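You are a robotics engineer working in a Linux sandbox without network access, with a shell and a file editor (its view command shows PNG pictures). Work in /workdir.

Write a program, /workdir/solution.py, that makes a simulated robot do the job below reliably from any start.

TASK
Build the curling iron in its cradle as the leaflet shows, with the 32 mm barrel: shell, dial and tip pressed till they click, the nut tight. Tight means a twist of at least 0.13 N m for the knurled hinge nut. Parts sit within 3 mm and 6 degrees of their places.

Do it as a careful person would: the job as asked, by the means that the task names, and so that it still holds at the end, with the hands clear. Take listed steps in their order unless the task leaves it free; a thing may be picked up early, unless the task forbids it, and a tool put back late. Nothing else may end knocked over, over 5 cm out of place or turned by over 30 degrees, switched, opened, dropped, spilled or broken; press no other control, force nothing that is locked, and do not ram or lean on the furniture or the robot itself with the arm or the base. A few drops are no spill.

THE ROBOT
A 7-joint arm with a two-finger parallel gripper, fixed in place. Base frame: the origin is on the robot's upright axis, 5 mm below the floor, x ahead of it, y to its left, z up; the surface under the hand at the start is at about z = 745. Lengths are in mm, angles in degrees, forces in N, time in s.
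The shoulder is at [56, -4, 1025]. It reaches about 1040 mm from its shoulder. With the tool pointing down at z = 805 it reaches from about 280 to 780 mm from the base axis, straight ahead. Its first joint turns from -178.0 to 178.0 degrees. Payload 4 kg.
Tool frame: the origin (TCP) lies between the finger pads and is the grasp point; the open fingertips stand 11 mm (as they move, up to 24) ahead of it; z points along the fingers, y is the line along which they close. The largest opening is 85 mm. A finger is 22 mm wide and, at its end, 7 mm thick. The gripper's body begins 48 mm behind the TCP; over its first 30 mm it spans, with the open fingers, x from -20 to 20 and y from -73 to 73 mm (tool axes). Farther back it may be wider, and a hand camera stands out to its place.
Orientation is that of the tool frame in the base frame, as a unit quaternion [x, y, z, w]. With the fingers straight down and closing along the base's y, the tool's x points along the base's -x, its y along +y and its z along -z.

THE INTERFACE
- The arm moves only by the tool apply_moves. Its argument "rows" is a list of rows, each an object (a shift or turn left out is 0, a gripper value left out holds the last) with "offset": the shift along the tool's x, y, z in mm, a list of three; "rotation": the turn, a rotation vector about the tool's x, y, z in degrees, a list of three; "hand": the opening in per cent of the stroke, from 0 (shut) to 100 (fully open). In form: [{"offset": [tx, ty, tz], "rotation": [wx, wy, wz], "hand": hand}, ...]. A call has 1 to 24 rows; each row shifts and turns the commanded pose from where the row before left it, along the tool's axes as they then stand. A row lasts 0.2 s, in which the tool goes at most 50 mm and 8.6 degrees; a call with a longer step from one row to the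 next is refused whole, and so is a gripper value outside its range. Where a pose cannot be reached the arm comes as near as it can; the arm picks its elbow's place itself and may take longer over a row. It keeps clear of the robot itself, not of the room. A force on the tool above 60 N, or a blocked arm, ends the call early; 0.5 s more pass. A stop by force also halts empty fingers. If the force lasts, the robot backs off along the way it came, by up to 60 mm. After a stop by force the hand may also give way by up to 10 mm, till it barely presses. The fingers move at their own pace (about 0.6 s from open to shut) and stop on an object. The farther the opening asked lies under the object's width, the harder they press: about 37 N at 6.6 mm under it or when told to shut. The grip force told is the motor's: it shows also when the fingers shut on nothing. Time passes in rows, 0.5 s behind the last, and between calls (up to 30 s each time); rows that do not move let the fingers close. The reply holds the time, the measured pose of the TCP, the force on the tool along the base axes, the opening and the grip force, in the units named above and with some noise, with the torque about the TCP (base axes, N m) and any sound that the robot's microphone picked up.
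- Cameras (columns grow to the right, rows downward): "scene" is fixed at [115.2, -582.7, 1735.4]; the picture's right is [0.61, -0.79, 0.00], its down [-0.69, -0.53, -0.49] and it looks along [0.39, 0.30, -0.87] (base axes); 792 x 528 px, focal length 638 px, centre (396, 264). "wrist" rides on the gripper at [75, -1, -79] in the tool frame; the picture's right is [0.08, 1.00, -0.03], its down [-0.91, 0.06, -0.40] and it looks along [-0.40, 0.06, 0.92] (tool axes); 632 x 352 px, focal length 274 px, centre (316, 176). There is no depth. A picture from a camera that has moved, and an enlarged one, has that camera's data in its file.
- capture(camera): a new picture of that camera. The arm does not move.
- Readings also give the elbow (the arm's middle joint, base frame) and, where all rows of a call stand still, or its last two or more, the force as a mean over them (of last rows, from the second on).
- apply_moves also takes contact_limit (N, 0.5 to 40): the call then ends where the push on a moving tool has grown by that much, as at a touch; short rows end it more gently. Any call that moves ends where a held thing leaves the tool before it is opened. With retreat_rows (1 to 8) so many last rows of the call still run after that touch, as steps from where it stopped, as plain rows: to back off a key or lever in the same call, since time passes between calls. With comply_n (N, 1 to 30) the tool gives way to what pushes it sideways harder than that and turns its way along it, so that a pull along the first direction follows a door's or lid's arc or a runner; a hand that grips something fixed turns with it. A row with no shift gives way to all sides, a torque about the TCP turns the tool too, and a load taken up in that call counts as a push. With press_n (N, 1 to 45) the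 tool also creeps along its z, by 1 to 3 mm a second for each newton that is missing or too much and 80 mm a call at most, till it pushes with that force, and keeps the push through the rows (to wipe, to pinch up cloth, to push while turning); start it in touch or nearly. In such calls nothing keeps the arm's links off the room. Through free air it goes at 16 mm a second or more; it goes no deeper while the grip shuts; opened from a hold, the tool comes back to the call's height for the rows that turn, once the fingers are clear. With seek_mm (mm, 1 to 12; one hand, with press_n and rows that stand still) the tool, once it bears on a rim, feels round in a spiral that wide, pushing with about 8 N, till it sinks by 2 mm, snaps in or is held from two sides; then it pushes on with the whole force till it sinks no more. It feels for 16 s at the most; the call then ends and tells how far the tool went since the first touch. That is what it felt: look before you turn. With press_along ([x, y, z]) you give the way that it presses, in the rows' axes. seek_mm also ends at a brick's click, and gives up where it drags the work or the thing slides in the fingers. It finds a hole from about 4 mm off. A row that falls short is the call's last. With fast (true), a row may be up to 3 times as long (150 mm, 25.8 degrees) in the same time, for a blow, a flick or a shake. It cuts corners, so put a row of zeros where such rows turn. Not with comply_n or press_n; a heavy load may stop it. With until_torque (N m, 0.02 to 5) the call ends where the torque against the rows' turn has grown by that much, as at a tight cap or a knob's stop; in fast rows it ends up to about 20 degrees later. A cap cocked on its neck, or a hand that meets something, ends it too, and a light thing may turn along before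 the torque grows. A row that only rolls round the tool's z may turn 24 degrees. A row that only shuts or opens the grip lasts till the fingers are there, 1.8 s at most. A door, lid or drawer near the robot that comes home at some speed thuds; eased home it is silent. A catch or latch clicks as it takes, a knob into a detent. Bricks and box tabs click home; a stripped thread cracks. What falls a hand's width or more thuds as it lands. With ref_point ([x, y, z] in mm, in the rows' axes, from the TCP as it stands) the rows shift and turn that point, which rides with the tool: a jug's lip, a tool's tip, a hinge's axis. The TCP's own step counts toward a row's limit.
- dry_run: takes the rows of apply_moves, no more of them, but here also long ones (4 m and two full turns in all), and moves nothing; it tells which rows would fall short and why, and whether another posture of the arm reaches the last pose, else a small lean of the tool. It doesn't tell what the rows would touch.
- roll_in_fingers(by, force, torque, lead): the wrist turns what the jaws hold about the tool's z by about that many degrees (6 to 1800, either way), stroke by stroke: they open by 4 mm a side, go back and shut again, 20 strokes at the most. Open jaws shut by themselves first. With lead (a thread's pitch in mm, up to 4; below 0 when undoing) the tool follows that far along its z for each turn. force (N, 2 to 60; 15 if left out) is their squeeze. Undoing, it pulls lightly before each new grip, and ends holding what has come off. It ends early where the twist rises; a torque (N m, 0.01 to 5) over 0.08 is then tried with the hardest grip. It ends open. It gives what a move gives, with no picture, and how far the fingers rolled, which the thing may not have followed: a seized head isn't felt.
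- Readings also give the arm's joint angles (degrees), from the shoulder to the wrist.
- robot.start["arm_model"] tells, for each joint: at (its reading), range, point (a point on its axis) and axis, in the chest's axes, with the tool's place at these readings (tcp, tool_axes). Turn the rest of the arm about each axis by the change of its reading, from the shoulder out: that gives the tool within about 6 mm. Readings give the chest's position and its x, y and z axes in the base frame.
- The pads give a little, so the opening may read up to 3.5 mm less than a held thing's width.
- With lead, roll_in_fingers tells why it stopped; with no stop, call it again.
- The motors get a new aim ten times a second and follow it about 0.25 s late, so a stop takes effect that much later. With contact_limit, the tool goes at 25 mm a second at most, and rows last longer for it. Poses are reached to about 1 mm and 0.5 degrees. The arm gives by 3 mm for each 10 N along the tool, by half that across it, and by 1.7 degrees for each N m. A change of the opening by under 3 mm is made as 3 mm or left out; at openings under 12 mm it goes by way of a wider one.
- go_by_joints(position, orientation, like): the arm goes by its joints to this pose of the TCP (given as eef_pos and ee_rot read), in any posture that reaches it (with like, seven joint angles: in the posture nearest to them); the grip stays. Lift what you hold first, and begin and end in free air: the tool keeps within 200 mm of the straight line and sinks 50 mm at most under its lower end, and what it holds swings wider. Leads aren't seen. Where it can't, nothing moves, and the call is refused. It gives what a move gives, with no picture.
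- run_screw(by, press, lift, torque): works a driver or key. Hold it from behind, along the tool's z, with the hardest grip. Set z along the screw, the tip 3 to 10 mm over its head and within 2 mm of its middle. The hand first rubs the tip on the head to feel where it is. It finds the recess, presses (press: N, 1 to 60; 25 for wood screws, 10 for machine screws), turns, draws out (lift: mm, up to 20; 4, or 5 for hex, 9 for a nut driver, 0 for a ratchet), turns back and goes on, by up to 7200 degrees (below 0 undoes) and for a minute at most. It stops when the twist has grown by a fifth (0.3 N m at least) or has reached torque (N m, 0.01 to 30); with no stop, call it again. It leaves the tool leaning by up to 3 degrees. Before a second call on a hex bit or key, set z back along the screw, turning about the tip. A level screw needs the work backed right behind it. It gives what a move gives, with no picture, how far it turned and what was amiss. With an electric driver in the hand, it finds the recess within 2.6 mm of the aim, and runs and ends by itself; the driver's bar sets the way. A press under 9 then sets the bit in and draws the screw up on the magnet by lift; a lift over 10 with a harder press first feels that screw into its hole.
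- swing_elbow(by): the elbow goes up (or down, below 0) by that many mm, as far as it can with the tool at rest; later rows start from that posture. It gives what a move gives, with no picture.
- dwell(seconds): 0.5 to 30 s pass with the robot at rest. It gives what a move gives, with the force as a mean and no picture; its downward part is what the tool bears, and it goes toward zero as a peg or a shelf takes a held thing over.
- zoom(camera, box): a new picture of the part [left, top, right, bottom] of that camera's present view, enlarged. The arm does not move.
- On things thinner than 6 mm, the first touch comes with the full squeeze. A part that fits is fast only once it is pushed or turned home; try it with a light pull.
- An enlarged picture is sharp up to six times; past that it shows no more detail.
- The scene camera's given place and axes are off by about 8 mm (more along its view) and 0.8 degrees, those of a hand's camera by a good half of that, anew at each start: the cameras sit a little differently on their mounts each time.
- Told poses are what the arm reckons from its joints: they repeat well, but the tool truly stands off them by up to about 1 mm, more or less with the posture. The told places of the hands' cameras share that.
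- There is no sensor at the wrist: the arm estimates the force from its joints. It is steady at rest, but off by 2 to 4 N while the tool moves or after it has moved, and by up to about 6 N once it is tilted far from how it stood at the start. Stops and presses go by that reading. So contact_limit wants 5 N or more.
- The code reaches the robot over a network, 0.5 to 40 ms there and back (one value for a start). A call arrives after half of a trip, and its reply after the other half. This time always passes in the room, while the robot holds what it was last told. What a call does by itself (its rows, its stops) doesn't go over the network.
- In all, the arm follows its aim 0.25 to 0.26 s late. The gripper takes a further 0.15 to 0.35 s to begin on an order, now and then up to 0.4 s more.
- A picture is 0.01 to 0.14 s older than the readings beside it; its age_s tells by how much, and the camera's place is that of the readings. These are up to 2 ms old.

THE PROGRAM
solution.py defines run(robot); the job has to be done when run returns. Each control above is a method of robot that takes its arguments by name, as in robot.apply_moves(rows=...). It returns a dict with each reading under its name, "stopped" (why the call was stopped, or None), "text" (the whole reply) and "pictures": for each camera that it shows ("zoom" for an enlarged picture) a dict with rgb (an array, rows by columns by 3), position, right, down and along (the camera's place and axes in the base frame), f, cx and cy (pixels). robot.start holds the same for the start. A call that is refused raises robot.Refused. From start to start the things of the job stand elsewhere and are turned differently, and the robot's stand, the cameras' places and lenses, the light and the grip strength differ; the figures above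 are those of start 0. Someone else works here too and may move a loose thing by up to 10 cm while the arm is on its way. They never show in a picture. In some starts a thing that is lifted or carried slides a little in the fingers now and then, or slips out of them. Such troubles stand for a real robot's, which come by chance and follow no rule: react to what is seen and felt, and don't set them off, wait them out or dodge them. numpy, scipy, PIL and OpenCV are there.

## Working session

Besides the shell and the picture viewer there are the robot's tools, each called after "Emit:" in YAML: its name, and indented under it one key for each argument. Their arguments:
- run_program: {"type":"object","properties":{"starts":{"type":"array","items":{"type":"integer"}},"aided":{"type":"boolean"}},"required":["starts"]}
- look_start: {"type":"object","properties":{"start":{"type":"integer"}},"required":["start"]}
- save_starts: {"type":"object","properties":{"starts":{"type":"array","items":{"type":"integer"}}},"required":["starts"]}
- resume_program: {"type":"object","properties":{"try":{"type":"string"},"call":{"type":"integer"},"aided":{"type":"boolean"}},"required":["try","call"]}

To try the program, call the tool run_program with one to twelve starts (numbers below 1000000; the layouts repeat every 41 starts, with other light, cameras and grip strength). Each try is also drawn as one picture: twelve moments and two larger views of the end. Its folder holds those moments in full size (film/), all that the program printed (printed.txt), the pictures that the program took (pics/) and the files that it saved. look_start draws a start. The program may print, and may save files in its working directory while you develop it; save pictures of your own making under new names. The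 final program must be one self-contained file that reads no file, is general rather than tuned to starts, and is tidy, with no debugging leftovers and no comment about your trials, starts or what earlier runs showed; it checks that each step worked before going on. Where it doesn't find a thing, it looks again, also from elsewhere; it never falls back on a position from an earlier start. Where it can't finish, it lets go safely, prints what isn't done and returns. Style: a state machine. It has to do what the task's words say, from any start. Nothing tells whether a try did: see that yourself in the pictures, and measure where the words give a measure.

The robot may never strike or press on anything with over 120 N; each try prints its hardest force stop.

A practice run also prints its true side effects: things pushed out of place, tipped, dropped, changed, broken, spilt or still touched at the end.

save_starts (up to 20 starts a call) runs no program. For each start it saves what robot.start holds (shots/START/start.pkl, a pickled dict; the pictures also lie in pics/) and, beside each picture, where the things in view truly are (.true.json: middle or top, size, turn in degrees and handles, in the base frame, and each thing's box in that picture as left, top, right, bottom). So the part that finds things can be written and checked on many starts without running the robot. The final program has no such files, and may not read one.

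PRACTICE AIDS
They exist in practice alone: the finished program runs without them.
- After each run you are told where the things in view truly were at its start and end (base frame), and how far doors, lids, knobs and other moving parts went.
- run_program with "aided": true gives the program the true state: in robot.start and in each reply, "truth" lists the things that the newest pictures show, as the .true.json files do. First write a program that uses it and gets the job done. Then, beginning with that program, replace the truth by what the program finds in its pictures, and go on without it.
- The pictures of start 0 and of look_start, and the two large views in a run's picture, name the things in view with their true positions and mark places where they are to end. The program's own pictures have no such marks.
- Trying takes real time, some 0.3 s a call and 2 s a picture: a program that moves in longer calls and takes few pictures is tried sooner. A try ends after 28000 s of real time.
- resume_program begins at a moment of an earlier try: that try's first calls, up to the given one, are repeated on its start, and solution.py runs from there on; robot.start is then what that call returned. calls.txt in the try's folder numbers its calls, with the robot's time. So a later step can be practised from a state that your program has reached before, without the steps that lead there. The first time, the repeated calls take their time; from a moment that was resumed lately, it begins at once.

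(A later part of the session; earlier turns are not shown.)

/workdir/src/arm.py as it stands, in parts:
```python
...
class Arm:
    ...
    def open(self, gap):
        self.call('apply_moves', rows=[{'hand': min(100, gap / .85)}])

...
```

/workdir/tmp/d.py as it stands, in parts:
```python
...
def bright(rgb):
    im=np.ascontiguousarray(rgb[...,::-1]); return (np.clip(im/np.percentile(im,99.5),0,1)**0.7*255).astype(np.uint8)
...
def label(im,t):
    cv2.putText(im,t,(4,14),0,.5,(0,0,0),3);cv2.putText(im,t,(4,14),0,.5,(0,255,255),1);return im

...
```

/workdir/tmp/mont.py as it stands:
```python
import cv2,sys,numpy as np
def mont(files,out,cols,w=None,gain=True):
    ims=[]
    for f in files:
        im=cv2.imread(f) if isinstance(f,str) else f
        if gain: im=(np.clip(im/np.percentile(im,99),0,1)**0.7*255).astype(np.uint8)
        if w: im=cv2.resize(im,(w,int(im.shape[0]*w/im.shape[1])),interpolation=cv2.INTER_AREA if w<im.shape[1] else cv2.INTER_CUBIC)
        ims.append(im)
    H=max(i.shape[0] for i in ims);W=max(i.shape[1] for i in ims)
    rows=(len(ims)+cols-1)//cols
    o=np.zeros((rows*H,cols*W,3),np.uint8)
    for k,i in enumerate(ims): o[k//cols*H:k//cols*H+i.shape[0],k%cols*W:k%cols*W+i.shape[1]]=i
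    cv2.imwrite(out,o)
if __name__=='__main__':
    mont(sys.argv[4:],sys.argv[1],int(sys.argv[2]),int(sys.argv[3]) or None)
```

```bash
cd /workdir && sed -n 400,700p src/job.py
```

```text
        for near in (False, True):
            before = bench.at[part]
            if near:
                arm.line(backed(self.goal, 35), contact_limit=12)
            there = self.sight([before] if near else part.variants(before))
            shift, turn = norm(change(before, bench.at[part]).reshape(2, 3))
            if not there or turn > 12 or near and shift > 2.5:
                arm.line(backed(self.goal, 90))
                if there and turn > 12 and self.setbacks < PATIENCE:
                    self.setbacks += .25
                    return self.approach
                self.forget_part()
                raise Trouble(f'the {part.name} is no longer where it was')
            self.goal = bench.at[part] @ self.grasp.tool
        return self.take

    def take(self):
        arm, part, grasp = self.arm, self.part, self.grasp
        arm.settle(backed(self.goal, 30), self.goal[:3, 2])
        free = arm.line(self.goal, contact_limit=10) or norm((self.goal - arm.pose)[:3, 3]) < 2
        if free:
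            arm.shut()
        under, over = (3, 2) if grasp.final else (grasp.width / 2, 15)
        if not free or not -under < arm.gap - grasp.width < over:
            self.failed.append(grasp)
            if arm.gap < 2:
                self.forget_part()
            arm.open(grasp.opening)
            arm.line(backed(self.goal, 60))
            raise Trouble(f'the fingers did not get hold of the {part.name}')
        T = moved(self.bench.at.pop(part), pose(apply(self.goal, 12 * Z)), (0, 0, 0, 0, 0, grasp.askew / 2))
        off = change(arm.pose, self.goal)
        self.held = pose(off[:3] * (1, 0, 1)) @ inv(self.goal) @ T
        if part in SPARES:
            return self.shift_aside
        arm.line(raised(arm.aim, 25), step=13)
        return self.carry if grasp.final and not self.early and self.sits_well(self.sight_held()) else self.set_down

    def sits_well(self, slid):
        """Whether a part that slid so far in the fingers can still be put in."""
        return not slid.any() or self.part is not NUT and norm(slid[:3]) < 4 and norm(slid[3:]) < 6

    def shift_aside(self):
        """Slide a spare barrel out of the tip's lane, by no more than it takes."""
        arm, bench, spare = self.arm, self.bench, self.part
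        tool, load = arm.aim, [(spare.shape, self.held), (hand_shape(self.grasp.opening), np.eye(4))]
        for distance, direction in product(range(6, 40, 3), range(0, 360, 15)):
            T = pose(distance * rot(direction * Z)[:, 0]) @ arm.aim
            if (bench.off_lane(spare, T @ self.held) > 6 and bench.reaches(T)
                    and all(bench.room(shape, T @ K) > 3 for shape, K in load)):
                tool = T
                break
        bench.at[spare], self.held = tool @ self.held, None
        self.next_part()
        try:
            arm.line(raised(tool, 1), step=4, contact_limit=20)
        finally:
            arm.open(self.grasp.opening)
            arm.line(backed(arm.aim, 70), step=20)
        return self.approach

    def set_down(self):
        """Put the part on a free place of the table, to take it afresh."""
        arm, bench, part = self.arm, self.bench, self.part
        T = bench.free_place(part, self.held, arm.aim, self.grasp)
        tool = T @ inv(self.held)
        self.travel(raised(tool, 20))
        arm.line(raised(tool, -3), step=3, contact_limit=7)
        arm.open(self.grasp.opening)
        self.last_seen, self.held = T, None
        if tilt(T) < 1 and not self.grasp.askew:
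            bench.at[part] = T
        arm.line(backed(arm.aim, 60), step=12)
        self.setbacks += .5
        return self.inspect if self.setbacks < PATIENCE else self.finish

    def carry(self):
        self.goal = self.goal_for(self.held)
        self.travel(raised(self.short_of_goal(self.part.entry), 30 if self.part is TIP else 18))
        if not self.sits_well(self.sight_held()):
            raise Trouble(f'the {self.part.name} slid in the fingers')
        self.sight_cradle()
        if self.part.play:
            self.sight_host()
        self.goal = self.goal_for(self.held)
        return self.insert

    def insert(self):
        """Ease the part in; where it bears on a rim, lift it and try again a little to the side and turned."""
        arm, part = self.arm, self.part
        grid = np.array(list(product(np.arange(-2.4, 2.5, .2), repeat=2))) @ across(self.way)
        chance, turns, clear = np.exp(-norm(grid) / .6), cycle((0, 1, -1, 0, 2, -2)), part.entry
        arm.heard = ''
        for attempt in range(1, 25):
            spot, turn = grid[chance.argmax()], next(turns) * part.slack * (clear < 20)
            start = moved(self.short_of_goal(clear), self.seat(part), (0, 0, 0, 0, 0, turn))
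            arm.settle(pose(spot) @ start, self.way)
            arm.line(pose((clear + 4 - part.rest) * self.way) @ arm.aim, step=1.2, contact_limit=6)
            if part.rest + .8 < self.missing < part.snug:
                arm.push(self.way, 11)
            if self.missing < part.rest + 1.6:
                return getattr(self, part.fastening)
            if self.missing < clear - 7:
                chance = np.exp(-norm(grid - spot) / .6)
            for tried, weight in ((self.astray, .85), (spot, .5)):
                chance *= 1 - weight * np.exp(-(norm(grid - tried) / .5) ** 4)
            clear = self.missing + 2.5
            arm.line(pose(-2.5 * self.way) @ arm.aim)
            if attempt % 4 == 2 and self.sight_held().any():
                self.goal, chance = self.goal_for(self.held), np.exp(-norm(grid) / .6)
                clear = self.missing + 1
        arm.line(pose((self.missing - part.entry - 3) * self.way) @ arm.aim, step=3)
        raise Trouble(f'the {part.name} does not go in')

    def twist(self):
        """Work the button down its tight pin, turning it to and fro, till it sinks no more; the pads may slide."""
        arm, pin = self.arm, self.goal @ self.held
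        for _ in range(22):
            start, before, advance = arm.aim, self.missing, 1.5 * self.way - .5 * self.astray
            turns = enumerate((8, 16, 8, 0, -8, -16, -8, 0), 1)
            path = [pose(advance * i / 8) @ moved(start, pin, (0, 0, 0, 0, 0, turn)) for i, turn in turns]
            if not arm.follow(path, contact_limit=40) or self.missing < -6 or before - .35 < self.missing < .3:
                break
        return self.release

    def press(self):
        for force in self.part.forces:
            if not self.clicked:
                self.arm.push(self.way, force)
        if self.part is not TIP:
            return self.release
        if not self.clicked:
            self.arm.line(self.short_of_goal(TIP.entry + 3), step=3)
            raise Trouble('the tip does not click')
        return self.straighten

    def straighten(self):
        """Swing the barrel, which the nut drags along a little, back into line by its tip."""
        at = self.bench.at
        aside = (inv(at[CRADLE]) @ self.arm.pose @ self.held)[1, 3]
        swing = moved(np.eye(4), at[BARREL], (0, 0, 0, 0, 0, np.degrees(aside / -TIP.seat[0])))
        self.arm.line(swing @ self.arm.pose, step=1)
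        self.goal, at[BARREL] = swing @ self.goal, swing @ at[BARREL]
        return self.release

    def lay(self):
        """Lower the clamp. It rolls in the fingers unfelt if its ring has caught on the stud, so look first."""
        self.sight_held()
        ring = apply(self.goal @ self.held, (0, 0, 0)) - self.seat(CLAMP)[:3, 3]
        if ring[2] > 2.8:
            self.arm.line(raised(self.arm.aim, 25), step=5)
            raise Trouble('the ring of the clamp missed the stud')
        self.arm.line(pose((self.missing + 2) * self.way) @ self.arm.aim, step=1.2, contact_limit=6)
        return self.release

    def screw(self):
        """Turn the nut till fresh grips with the full twist move it no farther; the pads may creep a little.

        The hand tends to ride up as it rolls, so it is set back onto the nut between the rounds.
        """
        arm, stalls = self.arm, 0
        height, stud = self.missing, (arm.pose @ self.held)[:2, 3]
        for _ in range(12):
            reply = arm.call('roll_in_fingers', by=540, force=20, torque=NUT_TORQUE, lead=1)
            arm.aim, height = arm.pose, max(.5, height - reply['fingers rolled'] / 360)
            if 'torque asked for' in (reply['stopped'] or ''):
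                stalls += (reply['fingers rolled'] < 10) + (reply['fingers rolled'] < 45)
            if stalls >= 2:
                break
            arm.open(self.grasp.opening)
            arm.line(down((*stud, self.goal[2, 3] + height), heading(arm.aim[:, 0])), step=2, contact_limit=8)
        else:
            self.faults.add(NUT)
        return self.release

    def let_go(self):
        arm = self.arm
        arm.line(arm.pose, step=3)
        arm.open(self.grasp.width + 8)
        self.bench.at[self.part], self.held = self.goal @ self.held, None
        arm.line(raised(arm.aim, 25), step=9)
        arm.line(raised(arm.aim, 35))

    def release(self):
        self.let_go()
        return self.check

    def check(self):
        """See that the part sits, or has clicked; if not, press it down from above.

        A loose part that won't sit is taken afresh. One that may be fast is left, as its host would come along.
        """
        part = self.part
        self.arm.shut()
        if part.fastening == 'press':
            for force in (30, 40):
                if not self.clicked:
                    self.press_down(part, force)
            done, fast = self.clicked, self.sight_built(part)[1]
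        else:
            done, fast = self.make_sit(part), part is NUT and NUT not in self.faults
            if part is BUTTON and not done:
                fast = self.sight_built(BUTTON, 2.5)[0]
        if not done and not fast:
            self.faults.discard(part)
            raise Trouble(f'the {part.name} does not sit as it should')
        if not done:
            self.faults.add(part)
        self.next_part()
        return self.set_dial if part is DIAL else self.inspect

    def set_dial(self):
        """A dial that slid in the fingers under the push has also turned; bring its pointer back into line."""
        arm, width = self.arm, DIAL.grips[0].width
        tool = self.bench.at[DIAL] @ down((0, 0, 5 + fingertips(width)), 180)
        turn = self.sight_pointer()
        for _ in range(3):
            if abs(turn) > 2:
                arm.open(width + 10)
                self.travel(raised(tool, 15))
                try:
                    if arm.line(tool, contact_limit=8):
                        arm.shut()
                        arm.follow(straight(arm.aim, arm.aim @ flat(yaw=np.clip(turn, -30, 30)), 1, 2))
                finally:
                    arm.open(width + 10)
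                arm.line(raised(tool, 40), step=9)
                turn = self.sight_pointer()
        if abs(turn) > 6:
            self.faults.add(DIAL)
        return self.inspect

    def inspect(self):
        """Before the shell is closed, and at the end, see that earlier parts have not shifted."""
        if not self.todo:
            self.faults |= {part for part in (UPPER, BARREL, CLAMP, TIP) if not self.sight_built(part)[0]}
            return self.level_swivel
        if self.part is UPPER:
            self.faults = {part for part in (BOARD, SWIVEL, *self.faults & {BUTTON}) if not self.make_sit(part)}
            self.bench.at[BOARD] = self.seat(BOARD)     # where the upper shell is going to hold it
        return self.approach

    def level_swivel(self):
        """The swivel tips toward its heavy boot as the iron is worked on, so it is set level last of all."""
        placed, flush = self.sight_built(SWIVEL)
        for _ in range(3):
            if not flush:
                self.prop_boot()
                placed, flush = self.sight_built(SWIVEL)
        if not placed:
            self.faults.add(SWIVEL)
        return self.finish

    def recover(self):
        """After trouble: put down what is held, and look afresh."""
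        arm = self.arm
        if arm.contorted:
            self.unwind()
        if self.held is not None:
            arm.rest()
            if arm.gap > self.grasp.width / 2:
                return self.set_down
            self.held, self.last_seen = None, arm.pose @ self.held
        if self.todo and self.part in SPARES and self.setbacks > 2:
            self.next_part()
        if self.setbacks >= PATIENCE or not self.todo:
            return self.finish
        if self.bench.outline is None:
            return self.find_cradle
        return self.approach

    def finish(self):
        """Draw back from the work. What is still held is first lowered till it rests."""
        arm = self.arm
        if self.held is not None:
            arm.line(raised(arm.aim, self.bench.table - arm.aim[2, 3]), step=4, contact_limit=7)
            self.goal = arm.pose
            self.let_go()
        radius, azimuth, _, spin, _, _ = arm.kinematics.polar(arm.aim)
        self.travel(arm.kinematics.from_polar((420, azimuth, self.bench.table + 300, np.clip(spin, -120, 120), 0, 0)))


def run(robot):
    Job(robot).run()
```

Emit:
run_program:
  starts: [368,409,400,401,402,403,404,405,406,407,408,410]
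  aided: false

```text
start 368: the program ran to its end; ended at 1072 s after 775 calls; force stops 0; side effects: none; picture: runs/090_start368/film.png
truly, at the start (base frame, mm): lower handle shell middle [583.0, -443.0, 767.0], turned -110.0 degrees; medium barrel middle [618.0, 234.0, 759.0], turned 75.0 degrees; control board middle [405.0, -441.0, 760.0], turned 135.0 degrees; cord swivel middle [357.0, -311.0, 751.0], turned -102.0 degrees; power button middle [383.0, 86.0, 752.0], turned 54.0 degrees; iron clamp middle [548.0, -164.0, 757.0], turned -145.0 degrees; upper handle shell middle [692.0, -426.0, 751.0], turned -67.0 degrees; heat dial middle [357.0, -93.0, 749.0], turned -144.0 degrees; knurled hinge nut middle [460.0, -295.0, 749.0], turned 17.0 degrees; cool tip middle [464.0, 364.0, 758.0], turned 162.0 degrees
truly, at the end (base frame, mm): lower handle shell middle [569.0, -147.0, 784.0], turned -101.0 degrees; medium barrel middle [595.0, -6.0, 777.0], turned 176.0 degrees; cord swivel middle [552.0, -245.0, 776.0], turned -100.0 degrees; iron clamp middle [565.0, -79.0, 786.0], turned -101.0 degrees; upper handle shell middle [567.0, -161.0, 785.0], turned -101.0 degrees; heat dial middle [573.0, -132.0, 801.0], turned -100.0 degrees; knurled hinge nut middle [585.0, -61.0, 805.0], turned 97.0 degrees; cool tip middle [614.0, 92.0, 776.0], turned -148.0 degrees
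approach: the lower shell is no longer where it was
The curling iron is built.

start 409: the program ran to its end; ended at 1082 s after 794 calls; force stops 0; side effects: none; picture: runs/090_start409/film.png
truly, at the start (base frame, mm): lower handle shell middle [583.0, -443.0, 767.0], turned -110.0 degrees; medium barrel middle [618.0, 234.0, 759.0], turned 75.0 degrees; control board middle [405.0, -441.0, 760.0], turned 135.0 degrees; cord swivel middle [357.0, -311.0, 751.0], turned -102.0 degrees; power button middle [383.0, 86.0, 752.0], turned 54.0 degrees; iron clamp middle [548.0, -164.0, 757.0], turned -145.0 degrees; upper handle shell middle [693.0, -426.0, 751.0], turned -67.0 degrees; heat dial middle [357.0, -93.0, 749.0], turned -144.0 degrees; knurled hinge nut middle [460.0, -295.0, 749.0], turned 17.0 degrees; cool tip middle [463.0, 364.0, 758.0], turned 162.0 degrees
truly, at the end (base frame, mm): lower handle shell middle [569.0, -147.0, 784.0], turned -101.0 degrees; medium barrel middle [595.0, -6.0, 777.0], turned -118.0 degrees; cord swivel middle [551.0, -245.0, 776.0], turned -101.0 degrees; iron clamp middle [565.0, -78.0, 786.0], turned -101.0 degrees; upper handle shell middle [567.0, -161.0, 785.0], turned -101.0 degrees; heat dial middle [573.0, -131.0, 801.0], turned -100.0 degrees; knurled hinge nut middle [585.0, -61.0, 805.0], turned 97.0 degrees; cool tip middle [613.0, 92.0, 777.0], turned -166.0 degrees
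approach: the upper shell is no longer where it was
The curling iron is built.

start 400: the program ran to its end; ended at 1012 s after 715 calls; force stops 0; side effects: none; picture: runs/090_start400/film.png
truly, at the start (base frame, mm): lower handle shell middle [479.0, -535.0, 771.0], turned 83.0 degrees; medium barrel middle [502.0, 179.0, 763.0], turned 89.0 degrees; control board middle [636.0, -193.0, 765.0], turned 86.0 degrees; cord swivel middle [713.0, -480.0, 755.0], turned -30.0 degrees; power button middle [680.0, -51.0, 756.0], turned -54.0 degrees; iron clamp middle [389.0, -208.0, 760.0], turned 101.0 degrees; upper handle shell middle [326.0, -412.0, 755.0], turned 162.0 degrees; heat dial middle [291.0, -468.0, 754.0], turned 51.0 degrees; knurled hinge nut middle [573.0, -184.0, 754.0], turned 147.0 degrees; cool tip middle [381.0, 177.0, 762.0], turned 165.0 degrees
truly, at the end (base frame, mm): lower handle shell middle [512.0, -218.0, 788.0], turned -95.0 degrees; medium barrel middle [524.0, -75.0, 781.0], turned -104.0 degrees; cord swivel middle [503.0, -317.0, 780.0], turned -95.0 degrees; power button middle [509.0, -262.0, 793.0], turned -123.0 degrees; iron clamp middle [501.0, -150.0, 790.0], turned -95.0 degrees; upper handle shell middle [511.0, -232.0, 789.0], turned -95.0 degrees; heat dial middle [514.0, -202.0, 805.0], turned -95.0 degrees; knurled hinge nut middle [520.0, -130.0, 810.0], turned -126.0 degrees; cool tip middle [533.0, 25.0, 781.0], turned 44.0 degrees
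The curling iron is built.

start 401: the program ran to its end; ended at 983 s after 710 calls; force stops 0; side effects: none; picture: runs/090_start401/film.png
truly, at the start (base frame, mm): lower handle shell middle [522.0, -416.0, 758.0], turned -157.0 degrees; medium barrel middle [575.0, 182.0, 750.0], turned 74.0 degrees; control board middle [354.0, -61.0, 751.0], turned 72.0 degrees; cord swivel middle [327.0, -340.0, 742.0], turned -146.0 degrees; power button middle [357.0, -450.0, 743.0], turned 47.0 degrees; iron clamp middle [404.0, -122.0, 747.0], turned -96.0 degrees; upper handle shell middle [349.0, -499.0, 742.0], turned 163.0 degrees; heat dial middle [444.0, 100.0, 741.0], turned -173.0 degrees; knurled hinge nut middle [472.0, -68.0, 741.0], turned -166.0 degrees; cool tip middle [467.0, 312.0, 749.0], turned -170.0 degrees; leaflet middle [851.0, -78.0, 866.0], turned -103.0 degrees; thick barrel middle [721.0, 218.0, 753.0], turned 78.0 degrees; thin barrel middle [525.0, 290.0, 748.0], turned 67.0 degrees
truly, at the end (base frame, mm): lower handle shell middle [556.0, -189.0, 775.0], turned -101.0 degrees; medium barrel middle [583.0, -47.0, 768.0], turned -179.0 degrees; cord swivel middle [537.0, -287.0, 767.0], turned -101.0 degrees; power button middle [548.0, -233.0, 780.0], turned 126.0 degrees; iron clamp middle [551.0, -121.0, 777.0], turned -101.0 degrees; upper handle shell middle [553.0, -202.0, 776.0], turned -101.0 degrees; heat dial middle [559.0, -174.0, 792.0], turned -101.0 degrees; knurled hinge nut middle [572.0, -102.0, 796.0], turned -85.0 degrees; cool tip middle [601.0, 50.0, 768.0], turned -179.0 degrees
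approach: the lower shell is no longer where it was
The curling iron is built.

start 402: the program ran to its end; ended at 1091 s after 788 calls; force stops 0; side effects: none; picture: runs/090_start402/film.png
truly, at the start (base frame, mm): lower handle shell middle [128.0, -842.0, 770.0], turned 9.0 degrees; medium barrel middle [551.0, -299.0, 762.0], turned 39.0 degrees; control board middle [-10.0, -558.0, 763.0], turned 13.0 degrees; cord swivel middle [122.0, -372.0, 754.0], turned 49.0 degrees; power button middle [34.0, -696.0, 755.0], turned 78.0 degrees; iron clamp middle [185.0, -398.0, 759.0], turned -130.0 degrees; upper handle shell middle [72.0, -785.0, 754.0], turned -170.0 degrees; heat dial middle [309.0, -410.0, 752.0], turned -8.0 degrees; knurled hinge nut middle [317.0, -256.0, 752.0], turned -9.0 degrees; cool tip middle [511.0, -159.0, 761.0], turned 155.0 degrees
truly, at the end (base frame, mm): lower handle shell middle [246.0, -574.0, 787.0], turned -144.0 degrees; medium barrel middle [363.0, -489.0, 780.0], turned -154.0 degrees; cord swivel middle [166.0, -632.0, 779.0], turned -144.0 degrees; power button middle [211.0, -600.0, 792.0], turned 112.0 degrees; iron clamp middle [290.0, -521.0, 789.0], turned -145.0 degrees; upper handle shell middle [235.0, -582.0, 788.0], turned -144.0 degrees; heat dial middle [260.0, -565.0, 804.0], turned -144.0 degrees; knurled hinge nut middle [318.0, -522.0, 808.0], turned 28.0 degrees; cool tip middle [443.0, -430.0, 779.0], turned -64.0 degrees
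approach: the button is no longer where it was
The curling iron is built.

start 403: the program ran to its end; ended at 1060 s after 729 calls; force stops 0; side effects: none; picture: runs/090_start403/film.png
truly, at the start (base frame, mm): lower handle shell middle [730.0, -551.0, 768.0], turned -170.0 degrees; medium barrel middle [508.0, 182.0, 760.0], turned 81.0 degrees; control board middle [320.0, -536.0, 761.0], turned 78.0 degrees; cord swivel middle [277.0, -460.0, 752.0], turned 126.0 degrees; power button middle [327.0, 110.0, 753.0], turned -16.0 degrees; iron clamp middle [352.0, -137.0, 757.0], turned 76.0 degrees; upper handle shell middle [508.0, -513.0, 752.0], turned -63.0 degrees; heat dial middle [414.0, -422.0, 750.0], turned -156.0 degrees; knurled hinge nut middle [457.0, 360.0, 750.0], turned -37.0 degrees; cool tip middle [320.0, 305.0, 759.0], turned -136.0 degrees; thin barrel middle [448.0, 234.0, 758.0], turned 69.0 degrees; thick barrel middle [639.0, 187.0, 763.0], turned 96.0 degrees
truly, at the end (base frame, mm): lower handle shell middle [521.0, -215.0, 785.0], turned -93.0 degrees; medium barrel middle [527.0, -71.0, 778.0], turned -100.0 degrees; cord swivel middle [516.0, -314.0, 777.0], turned -92.0 degrees; power button middle [519.0, -259.0, 790.0], turned 71.0 degrees; iron clamp middle [507.0, -147.0, 787.0], turned -93.0 degrees; upper handle shell middle [520.0, -229.0, 786.0], turned -93.0 degrees; heat dial middle [521.0, -199.0, 802.0], turned -93.0 degrees; knurled hinge nut middle [525.0, -127.0, 806.0], turned 52.0 degrees; cool tip middle [532.0, 28.0, 777.0], turned -169.0 degrees; leaflet middle [718.0, -265.0, 876.0], turned -92.0 degrees
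The curling iron is built.

start 404: the program ran to its end; ended at 1004 s after 707 calls; force stops 0; side effects: none; picture: runs/090_start404/film.png
truly, at the start (base frame, mm): lower handle shell middle [457.0, -657.0, 761.0], turned 137.0 degrees; medium barrel middle [522.0, 110.0, 753.0], turned 65.0 degrees; control board middle [543.0, -336.0, 754.0], turned 88.0 degrees; cord swivel middle [211.0, -523.0, 745.0], turned 40.0 degrees; power button middle [434.0, 292.0, 746.0], turned 121.0 degrees; iron clamp middle [288.0, -243.0, 749.0], turned -98.0 degrees; upper handle shell middle [303.0, -626.0, 745.0], turned -128.0 degrees; heat dial middle [314.0, 34.0, 743.0], turned 164.0 degrees; knurled hinge nut middle [531.0, -428.0, 743.0], turned 117.0 degrees; cool tip middle [501.0, 278.0, 752.0], turned -158.0 degrees; thick barrel middle [616.0, 144.0, 755.0], turned 56.0 degrees; thin barrel middle [426.0, 161.0, 751.0], turned 38.0 degrees; leaflet middle [729.0, -290.0, 869.0], turned -100.0 degrees
truly, at the end (base frame, mm): lower handle shell middle [467.0, -273.0, 778.0], turned -104.0 degrees; medium barrel middle [501.0, -133.0, 770.0], turned -124.0 degrees; cord swivel middle [443.0, -369.0, 770.0], turned -104.0 degrees; power button middle [458.0, -316.0, 782.0], turned -163.0 degrees; iron clamp middle [466.0, -204.0, 780.0], turned -104.0 degrees; upper handle shell middle [464.0, -286.0, 779.0], turned -104.0 degrees; heat dial middle [471.0, -257.0, 794.0], turned -104.0 degrees; knurled hinge nut middle [488.0, -187.0, 799.0], turned -165.0 degrees; cool tip middle [525.0, -36.0, 770.0], turned 85.0 degrees; leaflet middle [729.0, -290.0, 869.0], turned -100.0 degrees
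The curling iron is built.

start 405: the program ran to its end; ended at 993 s after 704 calls; force stops 0; side effects: none; picture: runs/090_start405/film.png
truly, at the start (base frame, mm): lower handle shell middle [352.0, -708.0, 762.0], turned 10.0 degrees; medium barrel middle [621.0, -70.0, 754.0], turned 43.0 degrees; control board middle [186.0, -422.0, 755.0], turned -52.0 degrees; cord swivel middle [101.0, -531.0, 746.0], turned 135.0 degrees; power button middle [82.0, -456.0, 747.0], turned -115.0 degrees; iron clamp middle [366.0, -204.0, 751.0], turned 66.0 degrees; upper handle shell middle [178.0, -613.0, 746.0], turned -13.0 degrees; heat dial middle [681.0, 157.0, 744.0], turned -34.0 degrees; knurled hinge nut middle [515.0, -143.0, 744.0], turned 92.0 degrees; cool tip middle [525.0, 96.0, 753.0], turned 153.0 degrees; leaflet middle [657.0, -497.0, 870.0], turned -140.0 degrees
truly, at the end (base frame, mm): lower handle shell middle [415.0, -384.0, 779.0], turned -131.0 degrees; medium barrel middle [510.0, -276.0, 772.0], turned 155.0 degrees; cord swivel middle [350.0, -459.0, 771.0], turned -131.0 degrees; power button middle [387.0, -417.0, 784.0], turned -66.0 degrees; iron clamp middle [446.0, -323.0, 781.0], turned -132.0 degrees; upper handle shell middle [406.0, -395.0, 780.0], turned -131.0 degrees; heat dial middle [426.0, -372.0, 796.0], turned -131.0 degrees; knurled hinge nut middle [473.0, -318.0, 800.0], turned 15.0 degrees; cool tip middle [575.0, -201.0, 771.0], turned -44.0 degrees
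approach: the lower shell is no longer where it was
The curling iron is built.

start 406: the program ran to its end; ended at 1074 s after 788 calls; force stops 0; side effects: none; picture: runs/090_start406/film.png
truly, at the start (base frame, mm): lower handle shell middle [417.0, -613.0, 768.0], turned -106.0 degrees; medium barrel middle [525.0, 152.0, 760.0], turned 73.0 degrees; control board middle [319.0, -489.0, 761.0], turned -89.0 degrees; cord swivel middle [208.0, -433.0, 752.0], turned 135.0 degrees; power button middle [202.0, -562.0, 753.0], turned -179.0 degrees; iron clamp middle [338.0, -173.0, 757.0], turned -88.0 degrees; upper handle shell middle [525.0, -583.0, 752.0], turned -86.0 degrees; heat dial middle [381.0, 161.0, 751.0], turned -122.0 degrees; knurled hinge nut middle [305.0, -20.0, 751.0], turned -154.0 degrees; cool tip middle [363.0, 261.0, 759.0], turned -134.0 degrees
truly, at the end (base frame, mm): lower handle shell middle [465.0, -295.0, 785.0], turned -103.0 degrees; medium barrel middle [496.0, -155.0, 778.0], turned 169.0 degrees; cord swivel middle [443.0, -392.0, 777.0], turned -103.0 degrees; power button middle [456.0, -338.0, 790.0], turned -102.0 degrees; iron clamp middle [463.0, -227.0, 787.0], turned -103.0 degrees; upper handle shell middle [462.0, -309.0, 786.0], turned -103.0 degrees; heat dial middle [469.0, -279.0, 802.0], turned -103.0 degrees; knurled hinge nut middle [484.0, -209.0, 806.0], turned -76.0 degrees; cool tip middle [518.0, -57.0, 778.0], turned -15.0 degrees
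The curling iron is built.

start 407: the program ran to its end; ended at 1028 s after 737 calls; force stops 0; side effects: none; picture: runs/090_start407/film.png
truly, at the start (base frame, mm): lower handle shell middle [270.0, -718.0, 755.0], turned 130.0 degrees; medium barrel middle [707.0, -180.0, 747.0], turned 31.0 degrees; control board middle [131.0, -566.0, 748.0], turned 85.0 degrees; cord swivel middle [51.0, -523.0, 739.0], turned 37.0 degrees; power button middle [562.0, -305.0, 740.0], turned 71.0 degrees; iron clamp middle [263.0, -376.0, 744.0], turned -138.0 degrees; upper handle shell middle [0.0, -701.0, 739.0], turned -89.0 degrees; heat dial middle [325.0, -660.0, 737.0], turned -103.0 degrees; knurled hinge nut middle [503.0, -148.0, 737.0], turned -26.0 degrees; cool tip middle [616.0, -40.0, 746.0], turned 175.0 degrees; thin barrel middle [648.0, -136.0, 745.0], turned 23.0 degrees; thick barrel middle [723.0, -341.0, 749.0], turned 31.0 degrees
truly, at the end (base frame, mm): lower handle shell middle [395.0, -513.0, 772.0], turned -139.0 degrees; medium barrel middle [503.0, -419.0, 765.0], turned 134.0 degrees; cord swivel middle [320.0, -579.0, 764.0], turned -139.0 degrees; power button middle [362.0, -543.0, 777.0], turned 82.0 degrees; iron clamp middle [434.0, -457.0, 774.0], turned -140.0 degrees; upper handle shell middle [384.0, -523.0, 773.0], turned -139.0 degrees; heat dial middle [407.0, -503.0, 789.0], turned -140.0 degrees; knurled hinge nut middle [461.0, -456.0, 793.0], turned 17.0 degrees
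The curling iron is built.

start 408: the program ran to its end; ended at 1175 s after 824 calls; force stops 0; side effects: none; picture: runs/090_start408/film.png
truly, at the start (base frame, mm): lower handle shell middle [485.0, -585.0, 761.0], turned 54.0 degrees; medium barrel middle [627.0, -239.0, 753.0], turned 50.0 degrees; control board middle [267.0, -841.0, 755.0], turned 33.0 degrees; cord swivel middle [150.0, -499.0, 746.0], turned -98.0 degrees; power button middle [404.0, -174.0, 746.0], turned 148.0 degrees; iron clamp middle [332.0, -384.0, 750.0], turned 40.0 degrees; upper handle shell middle [61.0, -668.0, 745.0], turned 88.0 degrees; heat dial middle [132.0, -611.0, 744.0], turned 65.0 degrees; knurled hinge nut middle [469.0, -152.0, 744.0], turned -169.0 degrees; cool tip middle [521.0, -155.0, 752.0], turned 147.0 degrees
truly, at the end (base frame, mm): lower handle shell middle [377.0, -564.0, 778.0], turned -132.0 degrees; medium barrel middle [474.0, -457.0, 771.0], turned -142.0 degrees; cord swivel middle [311.0, -637.0, 770.0], turned -132.0 degrees; power button middle [349.0, -597.0, 783.0], turned -170.0 degrees; iron clamp middle [410.0, -503.0, 780.0], turned -133.0 degrees; upper handle shell middle [368.0, -574.0, 779.0], turned -132.0 degrees; heat dial middle [389.0, -552.0, 795.0], turned -132.0 degrees; knurled hinge nut middle [437.0, -498.0, 800.0], turned -119.0 degrees; cool tip middle [540.0, -383.0, 771.0], turned 142.0 degrees
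set_down: stopped in row 8: the held thing left the tool; the commanded pose is now the measured one
set_down: stopped in row 1: the held thing left the tool; the commanded pose is now the measured one
The curling iron is built.

start 410: the program ran to its end; ended at 1129 s after 796 calls; force stops 0; side effects: none; picture: runs/090_start410/film.png
truly, at the start (base frame, mm): lower handle shell middle [649.0, -542.0, 769.0], turned -119.0 degrees; medium barrel middle [582.0, 131.0, 761.0], turned 78.0 degrees; control board middle [417.0, -504.0, 763.0], turned -121.0 degrees; cord swivel middle [647.0, -274.0, 754.0], turned 130.0 degrees; power button middle [549.0, -446.0, 754.0], turned 54.0 degrees; iron clamp middle [392.0, -220.0, 758.0], turned -77.0 degrees; upper handle shell middle [498.0, -545.0, 753.0], turned -114.0 degrees; heat dial middle [640.0, 15.0, 752.0], turned 147.0 degrees; knurled hinge nut middle [487.0, 310.0, 752.0], turned 162.0 degrees; cool tip middle [453.0, 186.0, 760.0], turned -147.0 degrees
truly, at the end (base frame, mm): lower handle shell middle [582.0, -242.0, 786.0], turned -98.0 degrees; medium barrel middle [603.0, -100.0, 779.0], turned -179.0 degrees; cord swivel middle [569.0, -340.0, 778.0], turned -98.0 degrees; power button middle [577.0, -286.0, 791.0], turned 136.0 degrees; iron clamp middle [575.0, -174.0, 788.0], turned -99.0 degrees; upper handle shell middle [580.0, -256.0, 787.0], turned -98.0 degrees; heat dial middle [585.0, -226.0, 803.0], turned -98.0 degrees; knurled hinge nut middle [595.0, -155.0, 808.0], turned -115.0 degrees; cool tip middle [617.0, -1.0, 779.0], turned -26.0 degrees
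approach: the button is no longer where it was
The curling iron is built.
```

View /workdir/runs/090_start407/film.png

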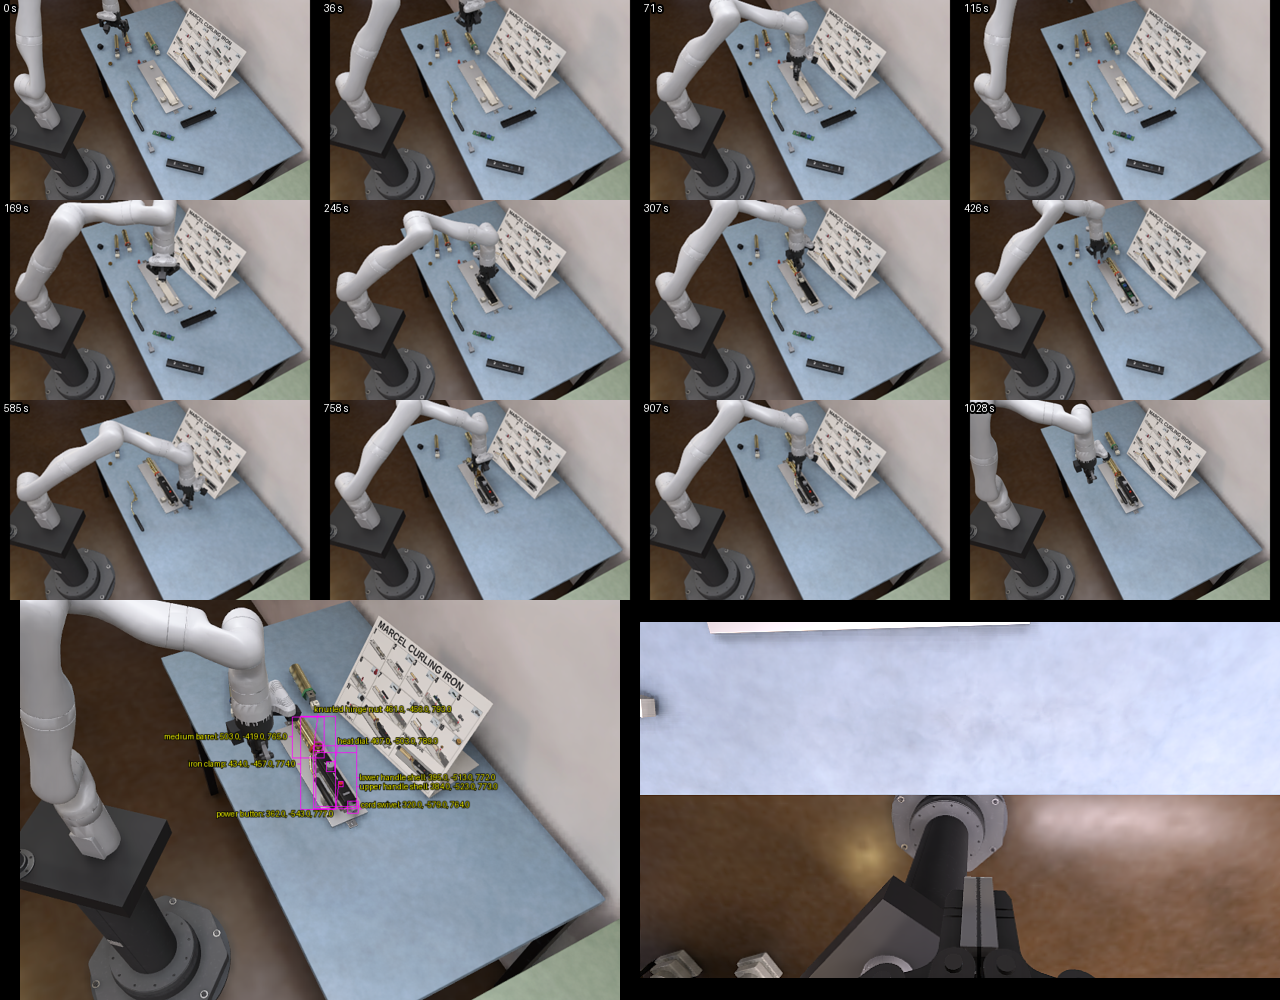

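View /workdir/runs/090_start408/film.png

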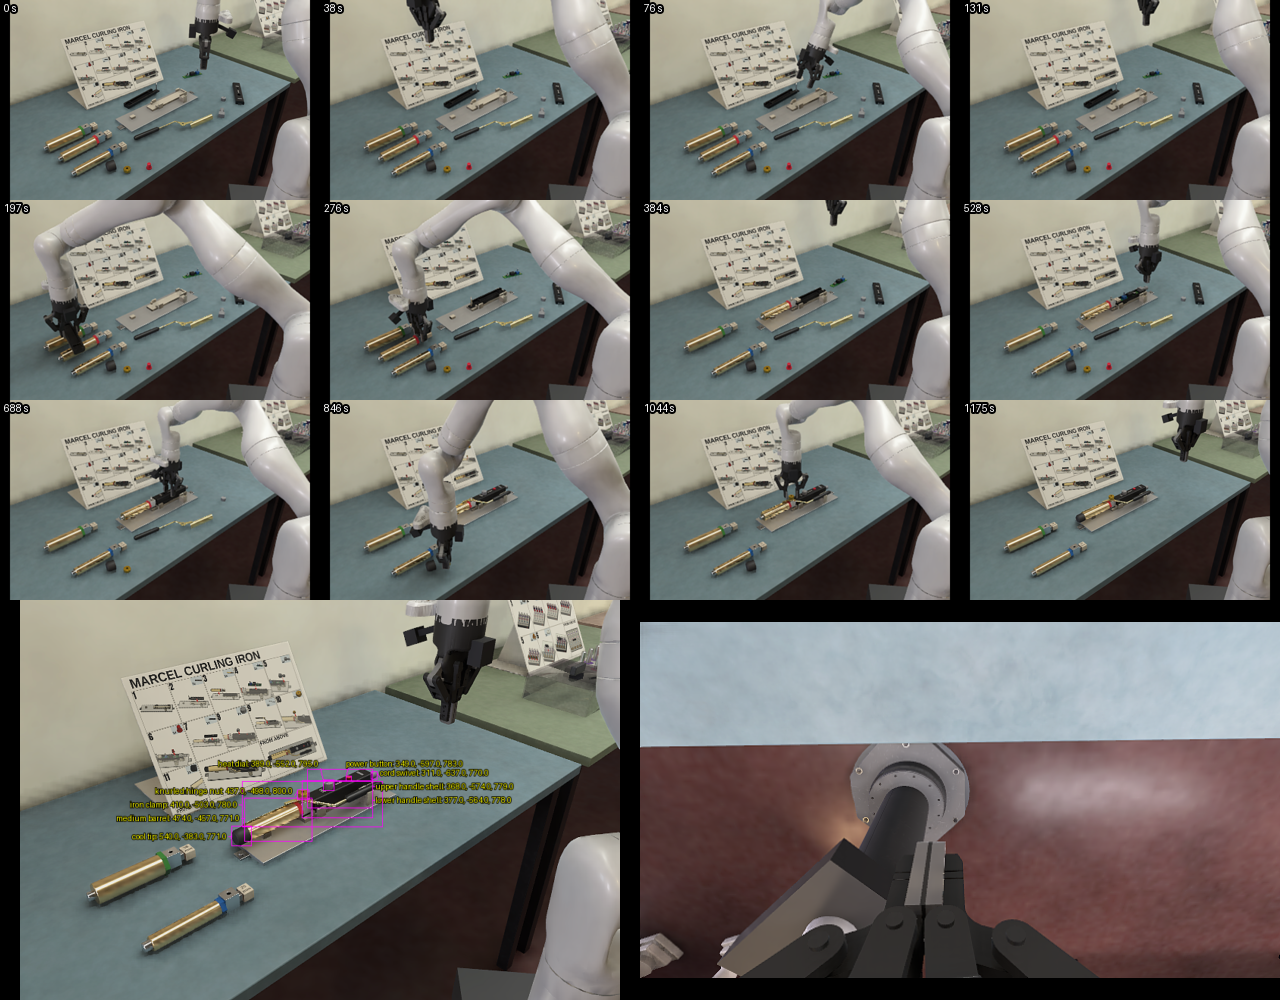

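```bash
cd /workdir; ls runs/090_start408; grep -n "left the tool" runs/090_start408/calls.txt | head; cat runs/090_start408/printed.txt; cat tmp/q26.py; cat tmp/q68.py
```

```text
calls.txt
film
film.png
pics
printed.txt
solution.py
set_down: stopped in row 8: the held thing left the tool; the commanded pose is now the measured one
set_down: stopped in row 1: the held thing left the tool; the commanded pose is now the measured one
The curling iron is built.
exec(open('/workdir/tmp/d.py').read())
# final true poses relative to the lower shell
N=['medium barrel','control board','cord swivel','power button','upper handle shell','heat dial','iron clamp','knurled hinge nut','cool tip'];R={n:[] for n in N};runs=[]
for d in sorted(glob.glob('runs/'+sys.argv[1])):
    if 'is built' not in open(d+'/printed.txt').read(): continue
    run=os.path.basename(d).replace('_start','_');tr={}
    for e in load_log(run):
        for t in e['truth'] or []: tr[t['name']]=t
    lo=tr['lower handle shell'];F=inv(flat(*lo['centre'],lo['yaw']));runs.append(run)
    for n in N: t=tr[n];R[n].append([*apply(F,t['centre']),wrap(t['yaw']-lo['yaw']),t['tilt']])
for n in N:
    A=np.array(R[n]);m=np.median(A,0);dev=A-m;k=norm(dev[:,:3]).argmax()
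    print(n[-6:],m[:3].round(1),'max dev',abs(dev[:,:3]).max(0).round(1),runs[k],'yaw',(A[:,3].min(),A[:,3].max()) if n.split()[-1] in('board','swivel','shell','dial','clamp') else '','tilt',''.join('%d'%abs(x-90*(m[4]>45)) for x in A[:,4]))
exec(open('/workdir/tmp/d.py').read())
run=sys.argv[1];f,byc=picfiles(run);a,b=map(int,sys.argv[2:4])
ims=[label(bright(cv2.imread(byc[c]+'.png')[...,::-1]),str(c)) for c in byc if a<=c<=b]
mont(ims[:6],'/workdir/tmp/a.png',2,gain=False)
```

```bash
cd /workdir && cat tmp/d.py; ls runs/090_start407/pics | tail -40 | tr '\n' ' '; head -5 runs/090_start408/calls.txt; grep -n -i "left\|stopped" runs/090_start408/calls.txt | cut -c1-200 | head -40
```

```text
import sys,os,json,glob; sys.path.insert(0,'/workdir/tmp')
for f in os.environ.get('SRC','head vision models find parts arm plan job').split():
    if os.path.exists(f'/workdir/src/{f}.py'): exec(open(f'/workdir/src/{f}.py').read())
import pickle,time
from mont import mont
np.set_printoptions(precision=2,suppress=True,linewidth=170)
SH=dict(lower=lower_shell_shape(),barrel=barrel_shape(),board=board_shape(),swivel=swivel_shape(),button=button_shape(),upper=upper_shell_shape(),dial=dial_shape(),clamp=clamp_shape(),nut=nut_shape(),tip=tip_shape(),cradle=cradle_shape())
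def wrap(a): return (a+180)%360-180
def xyy(T): return np.r_[T[:3,3],Rotation.from_matrix(T[:3,:3]).as_euler('ZYX',degrees=True)]
def bright(rgb):
    im=np.ascontiguousarray(rgb[...,::-1]); return (np.clip(im/np.percentile(im,99.5),0,1)**0.7*255).astype(np.uint8)
import re
def rundir(n):
    a=str(n).split('_');return glob.glob('/workdir/runs/%03d_'%int(a[0])+('start'+a[1] if len(a)>1 else '*'))[0]
@lru_cache(None)
def picfiles(run):
    d=rundir(run);f=sorted(glob.glob(d+'/pics/*.png'),key=lambda s:int(os.path.basename(s).split('_')[0]))
    f=[x[:-4] for x in f if not os.path.basename(x).startswith('000')]
    calls=[int(l.split()[0]) for l in open(d+'/calls.txt') if l.split()[-1] in('zoom','capture')]
    if os.path.exists(d+'/snaps.pkl'):
        n0=pickle.load(open(d+'/snaps.pkl','rb'))[0]['n'];calls=[c for c in calls if c>n0];f=f[-len(calls):]
    return f,dict(zip(calls,f))
def picture(run,m):
    f,byc=picfiles(run);b=f[m['k']-1] if 'k' in m else byc[m['n']]
    p=json.load(open(b+'.json'));p['rgb']=cv2.imread(b+'.png')[...,::-1];return p
def load_shot(run,m,fix=None):
    s=Shot(picture(run,m),m['fix'] if fix is None else fix,[(hand_shape(round(m['gap'])),m['T'])]);s.meta=m;return s
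def load_log(run): return pickle.load(open(rundir(run)+'/log.pkl','rb'))
def overlay(shot,items,k=1):
    im=cv2.resize(bright(shot.rgb),None,fx=k,fy=k,interpolation=cv2.INTER_CUBIC)
    for shape,T in items:
        e=Edges(shot,shape,T,1,3000)
        if not e.n: continue
        o,w,mm=e.nearest(0,.4)
        for (u,v),oo,ww,good in zip(e.uv,o,w,mm):
            cv2.circle(im,(int(((u+.5)*k-.5)*16),int(((v+.5)*k-.5)*16)),16,(0,255,0) if good else (255,0,255),-1,cv2.LINE_AA,4)
    return im
def label(im,t):
    cv2.putText(im,t,(4,14),0,.5,(0,0,0),3);cv2.putText(im,t,(4,14),0,.5,(0,255,255),1);return im

NAMES={'lower handle shell':('lower',flat(14,0)),'medium barrel':('barrel',flat(yaw=180)@flat(57)),'thin barrel':('thin',flat(yaw=180)@flat(57)),'thick barrel':('thick',flat(yaw=180)@flat(57)),'control board':('board',flat()),'cord swivel':('swivel',flat(-15.5)),'power button':('button',flat()),'iron clamp':('clamp',flat(-23,16.5)),'upper handle shell':('upper',flat()),'heat dial':('dial',flat()),'knurled hinge nut':('nut',flat()),'cool tip':('tip',flat()),'leaflet':('leaflet',flat())}
SH.update(thin=barrel_shape(12.5),thick=barrel_shape(19),leaflet=leaflet_shape())
def survey(s,fix=np.eye(4)):
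    P=pickle.load(open(f'/workdir/data/survey{s}.pkl','rb'));tr={}
    for p in P:
        for t in p['truth'] or []: tr[t['name']]=t
    z=np.median([t['foot_top_z'][0] for n,t in tr.items() if n in NAMES])
    T={NAMES[n][0]:flat(*t['centre'][:2],z,t['yaw'])@NAMES[n][1] for n,t in tr.items() if n in NAMES}
    shots=[Shot(p,fix,[(hand_shape(round(p['gap'])),p['T'])]) for p in P]
    return shots,T,z,tr
TH=dict(lower=LOWER,barrel=BARREL,thin=THIN_BARREL,thick=THICK_BARREL,board=BOARD,swivel=SWIVEL,button=BUTTON,clamp=CLAMP,upper=UPPER,dial=DIAL,nut=NUT,tip=TIP,leaflet=LEAFLET,cradle=CRADLE)
SH.update({t.name:t.shape for t in TH.values()});BY={t.name:t for t in TH.values()};SH.update({'peg '+t.name:t.peg for t in STEPS if t.peg})

def offline(run,state,part,k=0):
    S=[s for s in pickle.load(open(rundir(run)+'/snaps.pkl','rb')) if s['state']==state and part in (s['todo']+['end'])[0]][k]
    class R: pass
    r=R();r.start=dict(S['start']);r.start['pictures']={'wrist':dict(S['start']['pictures']['wrist'],rgb=np.zeros((352,632,3),np.uint8))}
    job=Job(r);by=dict(BY,robot=COLUMN);a=job.arm;a.aim=a.pose=S['aim'];a.camera_fix=S['fix']
    vars(job).update(S['job']);job.todo=[by[n] for n in S['todo']];job.grasp=S['grasp'] and Grasp(*S['grasp'])
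    job.bench.at={by[n]:T for n,T in S['at'].items()};job.bench.table=S['table'];job.bench.outline=S.get("outline")
    if job.grasp: a.reply['finger_gap']=job.grasp.width
    return job

def overview(run):
    """the first survey's shots of a run, with the job as it was after take_stock"""
    L=load_log(run);j=offline(run,'approach','lower');shots=[load_shot(run,m) for m in [e for e in L if e['tag']=='find_cradle'][-1]['shots']]
    j.overview=shots;tr={}
    for e in L[::-1]:
        if e['state'] in('find_cradle','take_stock'):
            for t in e['truth'] or []: tr[t['name']]=t
    j.true={TH[NAMES[n][0]]:flat(*t['centre'][:2],j.bench.table,t['yaw'])@NAMES[n][1] for n,t in tr.items() if n in NAMES}
    return j
747_zoom.json 747_zoom.png 750_wrist.json 750_wrist.png 751_zoom.json 751_zoom.png 752_zoom.json 752_zoom.png 753_zoom.json 753_zoom.png 757_zoom.json 757_zoom.png 758_zoom.json 758_zoom.png 759_zoom.json 759_zoom.png 763_wrist.json 763_wrist.png 764_zoom.json 764_zoom.png 768_zoom.json 768_zoom.png 771_wrist.json 771_wrist.png 772_zoom.json 772_zoom.png 776_zoom.json 776_zoom.png 779_wrist.json 779_wrist.png 780_zoom.json 780_zoom.png 783_zoom.json 783_zoom.png 786_wrist.json 786_wrist.png 787_zoom.json 787_zoom.png 790_zoom.json 790_zoom.png 1 1.3 s apply_moves
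2 6.2 s go_by_joints
3 7.7 s apply_moves
4 13.1 s apply_moves
5 16.3 s apply_moves
```

```bash
cd /workdir && cat > tmp/q78.py <<'E'
exec(open('/workdir/tmp/d.py').read())
# the last close-up of the tip in each try of a run
ims=[]
for d in sorted(glob.glob('runs/'+sys.argv[1])):
    f=sorted(glob.glob(d+'/pics/*.png'),key=lambda s:int(os.path.basename(s).split('_')[0]))
    w=[x for x in f if 'wrist' in x]
    ims.append(label(bright(cv2.imread(w[int(sys.argv[2])])[...,::-1]),os.path.basename(d)))
mont(ims,'/workdir/tmp/a.png',3,gain=False)
E
python3 tmp/q78.py '090*' -3; awk '$2>820 && $2<960' runs/090_start408/calls.txt | tr '\n' ';'
```

```text
657 823.0 s apply_moves;658 824.1 s dwell;659 824.1 s capture;660 824.1 s zoom;661 824.2 s zoom;662 824.2 s zoom;663 825.5 s apply_moves;664 826.2 s apply_moves;665 827.4 s dwell;666 827.4 s zoom;667 827.4 s zoom;668 829.2 s apply_moves;669 832.5 s apply_moves;670 833.3 s apply_moves;671 834.4 s dwell;672 834.4 s zoom;673 837.7 s apply_moves;674 838.8 s dwell;675 838.8 s zoom;676 839.6 s apply_moves;677 840.3 s apply_moves;678 841.0 s apply_moves;679 841.8 s apply_moves;680 842.5 s apply_moves;681 844.2 s apply_moves;682 845.3 s apply_moves;683 846.2 s apply_moves;684 847.4 s dwell;685 847.4 s zoom;686 852.6 s apply_moves;687 853.4 s apply_moves;688 854.5 s dwell;689 854.5 s zoom;690 854.5 s capture;691 854.6 s zoom;692 855.4 s apply_moves;693 856.1 s apply_moves;694 856.8 s apply_moves;695 857.5 s apply_moves;696 858.2 s apply_moves;697 860.8 s apply_moves;698 896.1 s roll_in_fingers;699 896.8 s apply_moves;700 897.5 s apply_moves;701 942.9 s roll_in_fingers;702 943.6 s apply_moves;703 944.3 s apply_moves;
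```

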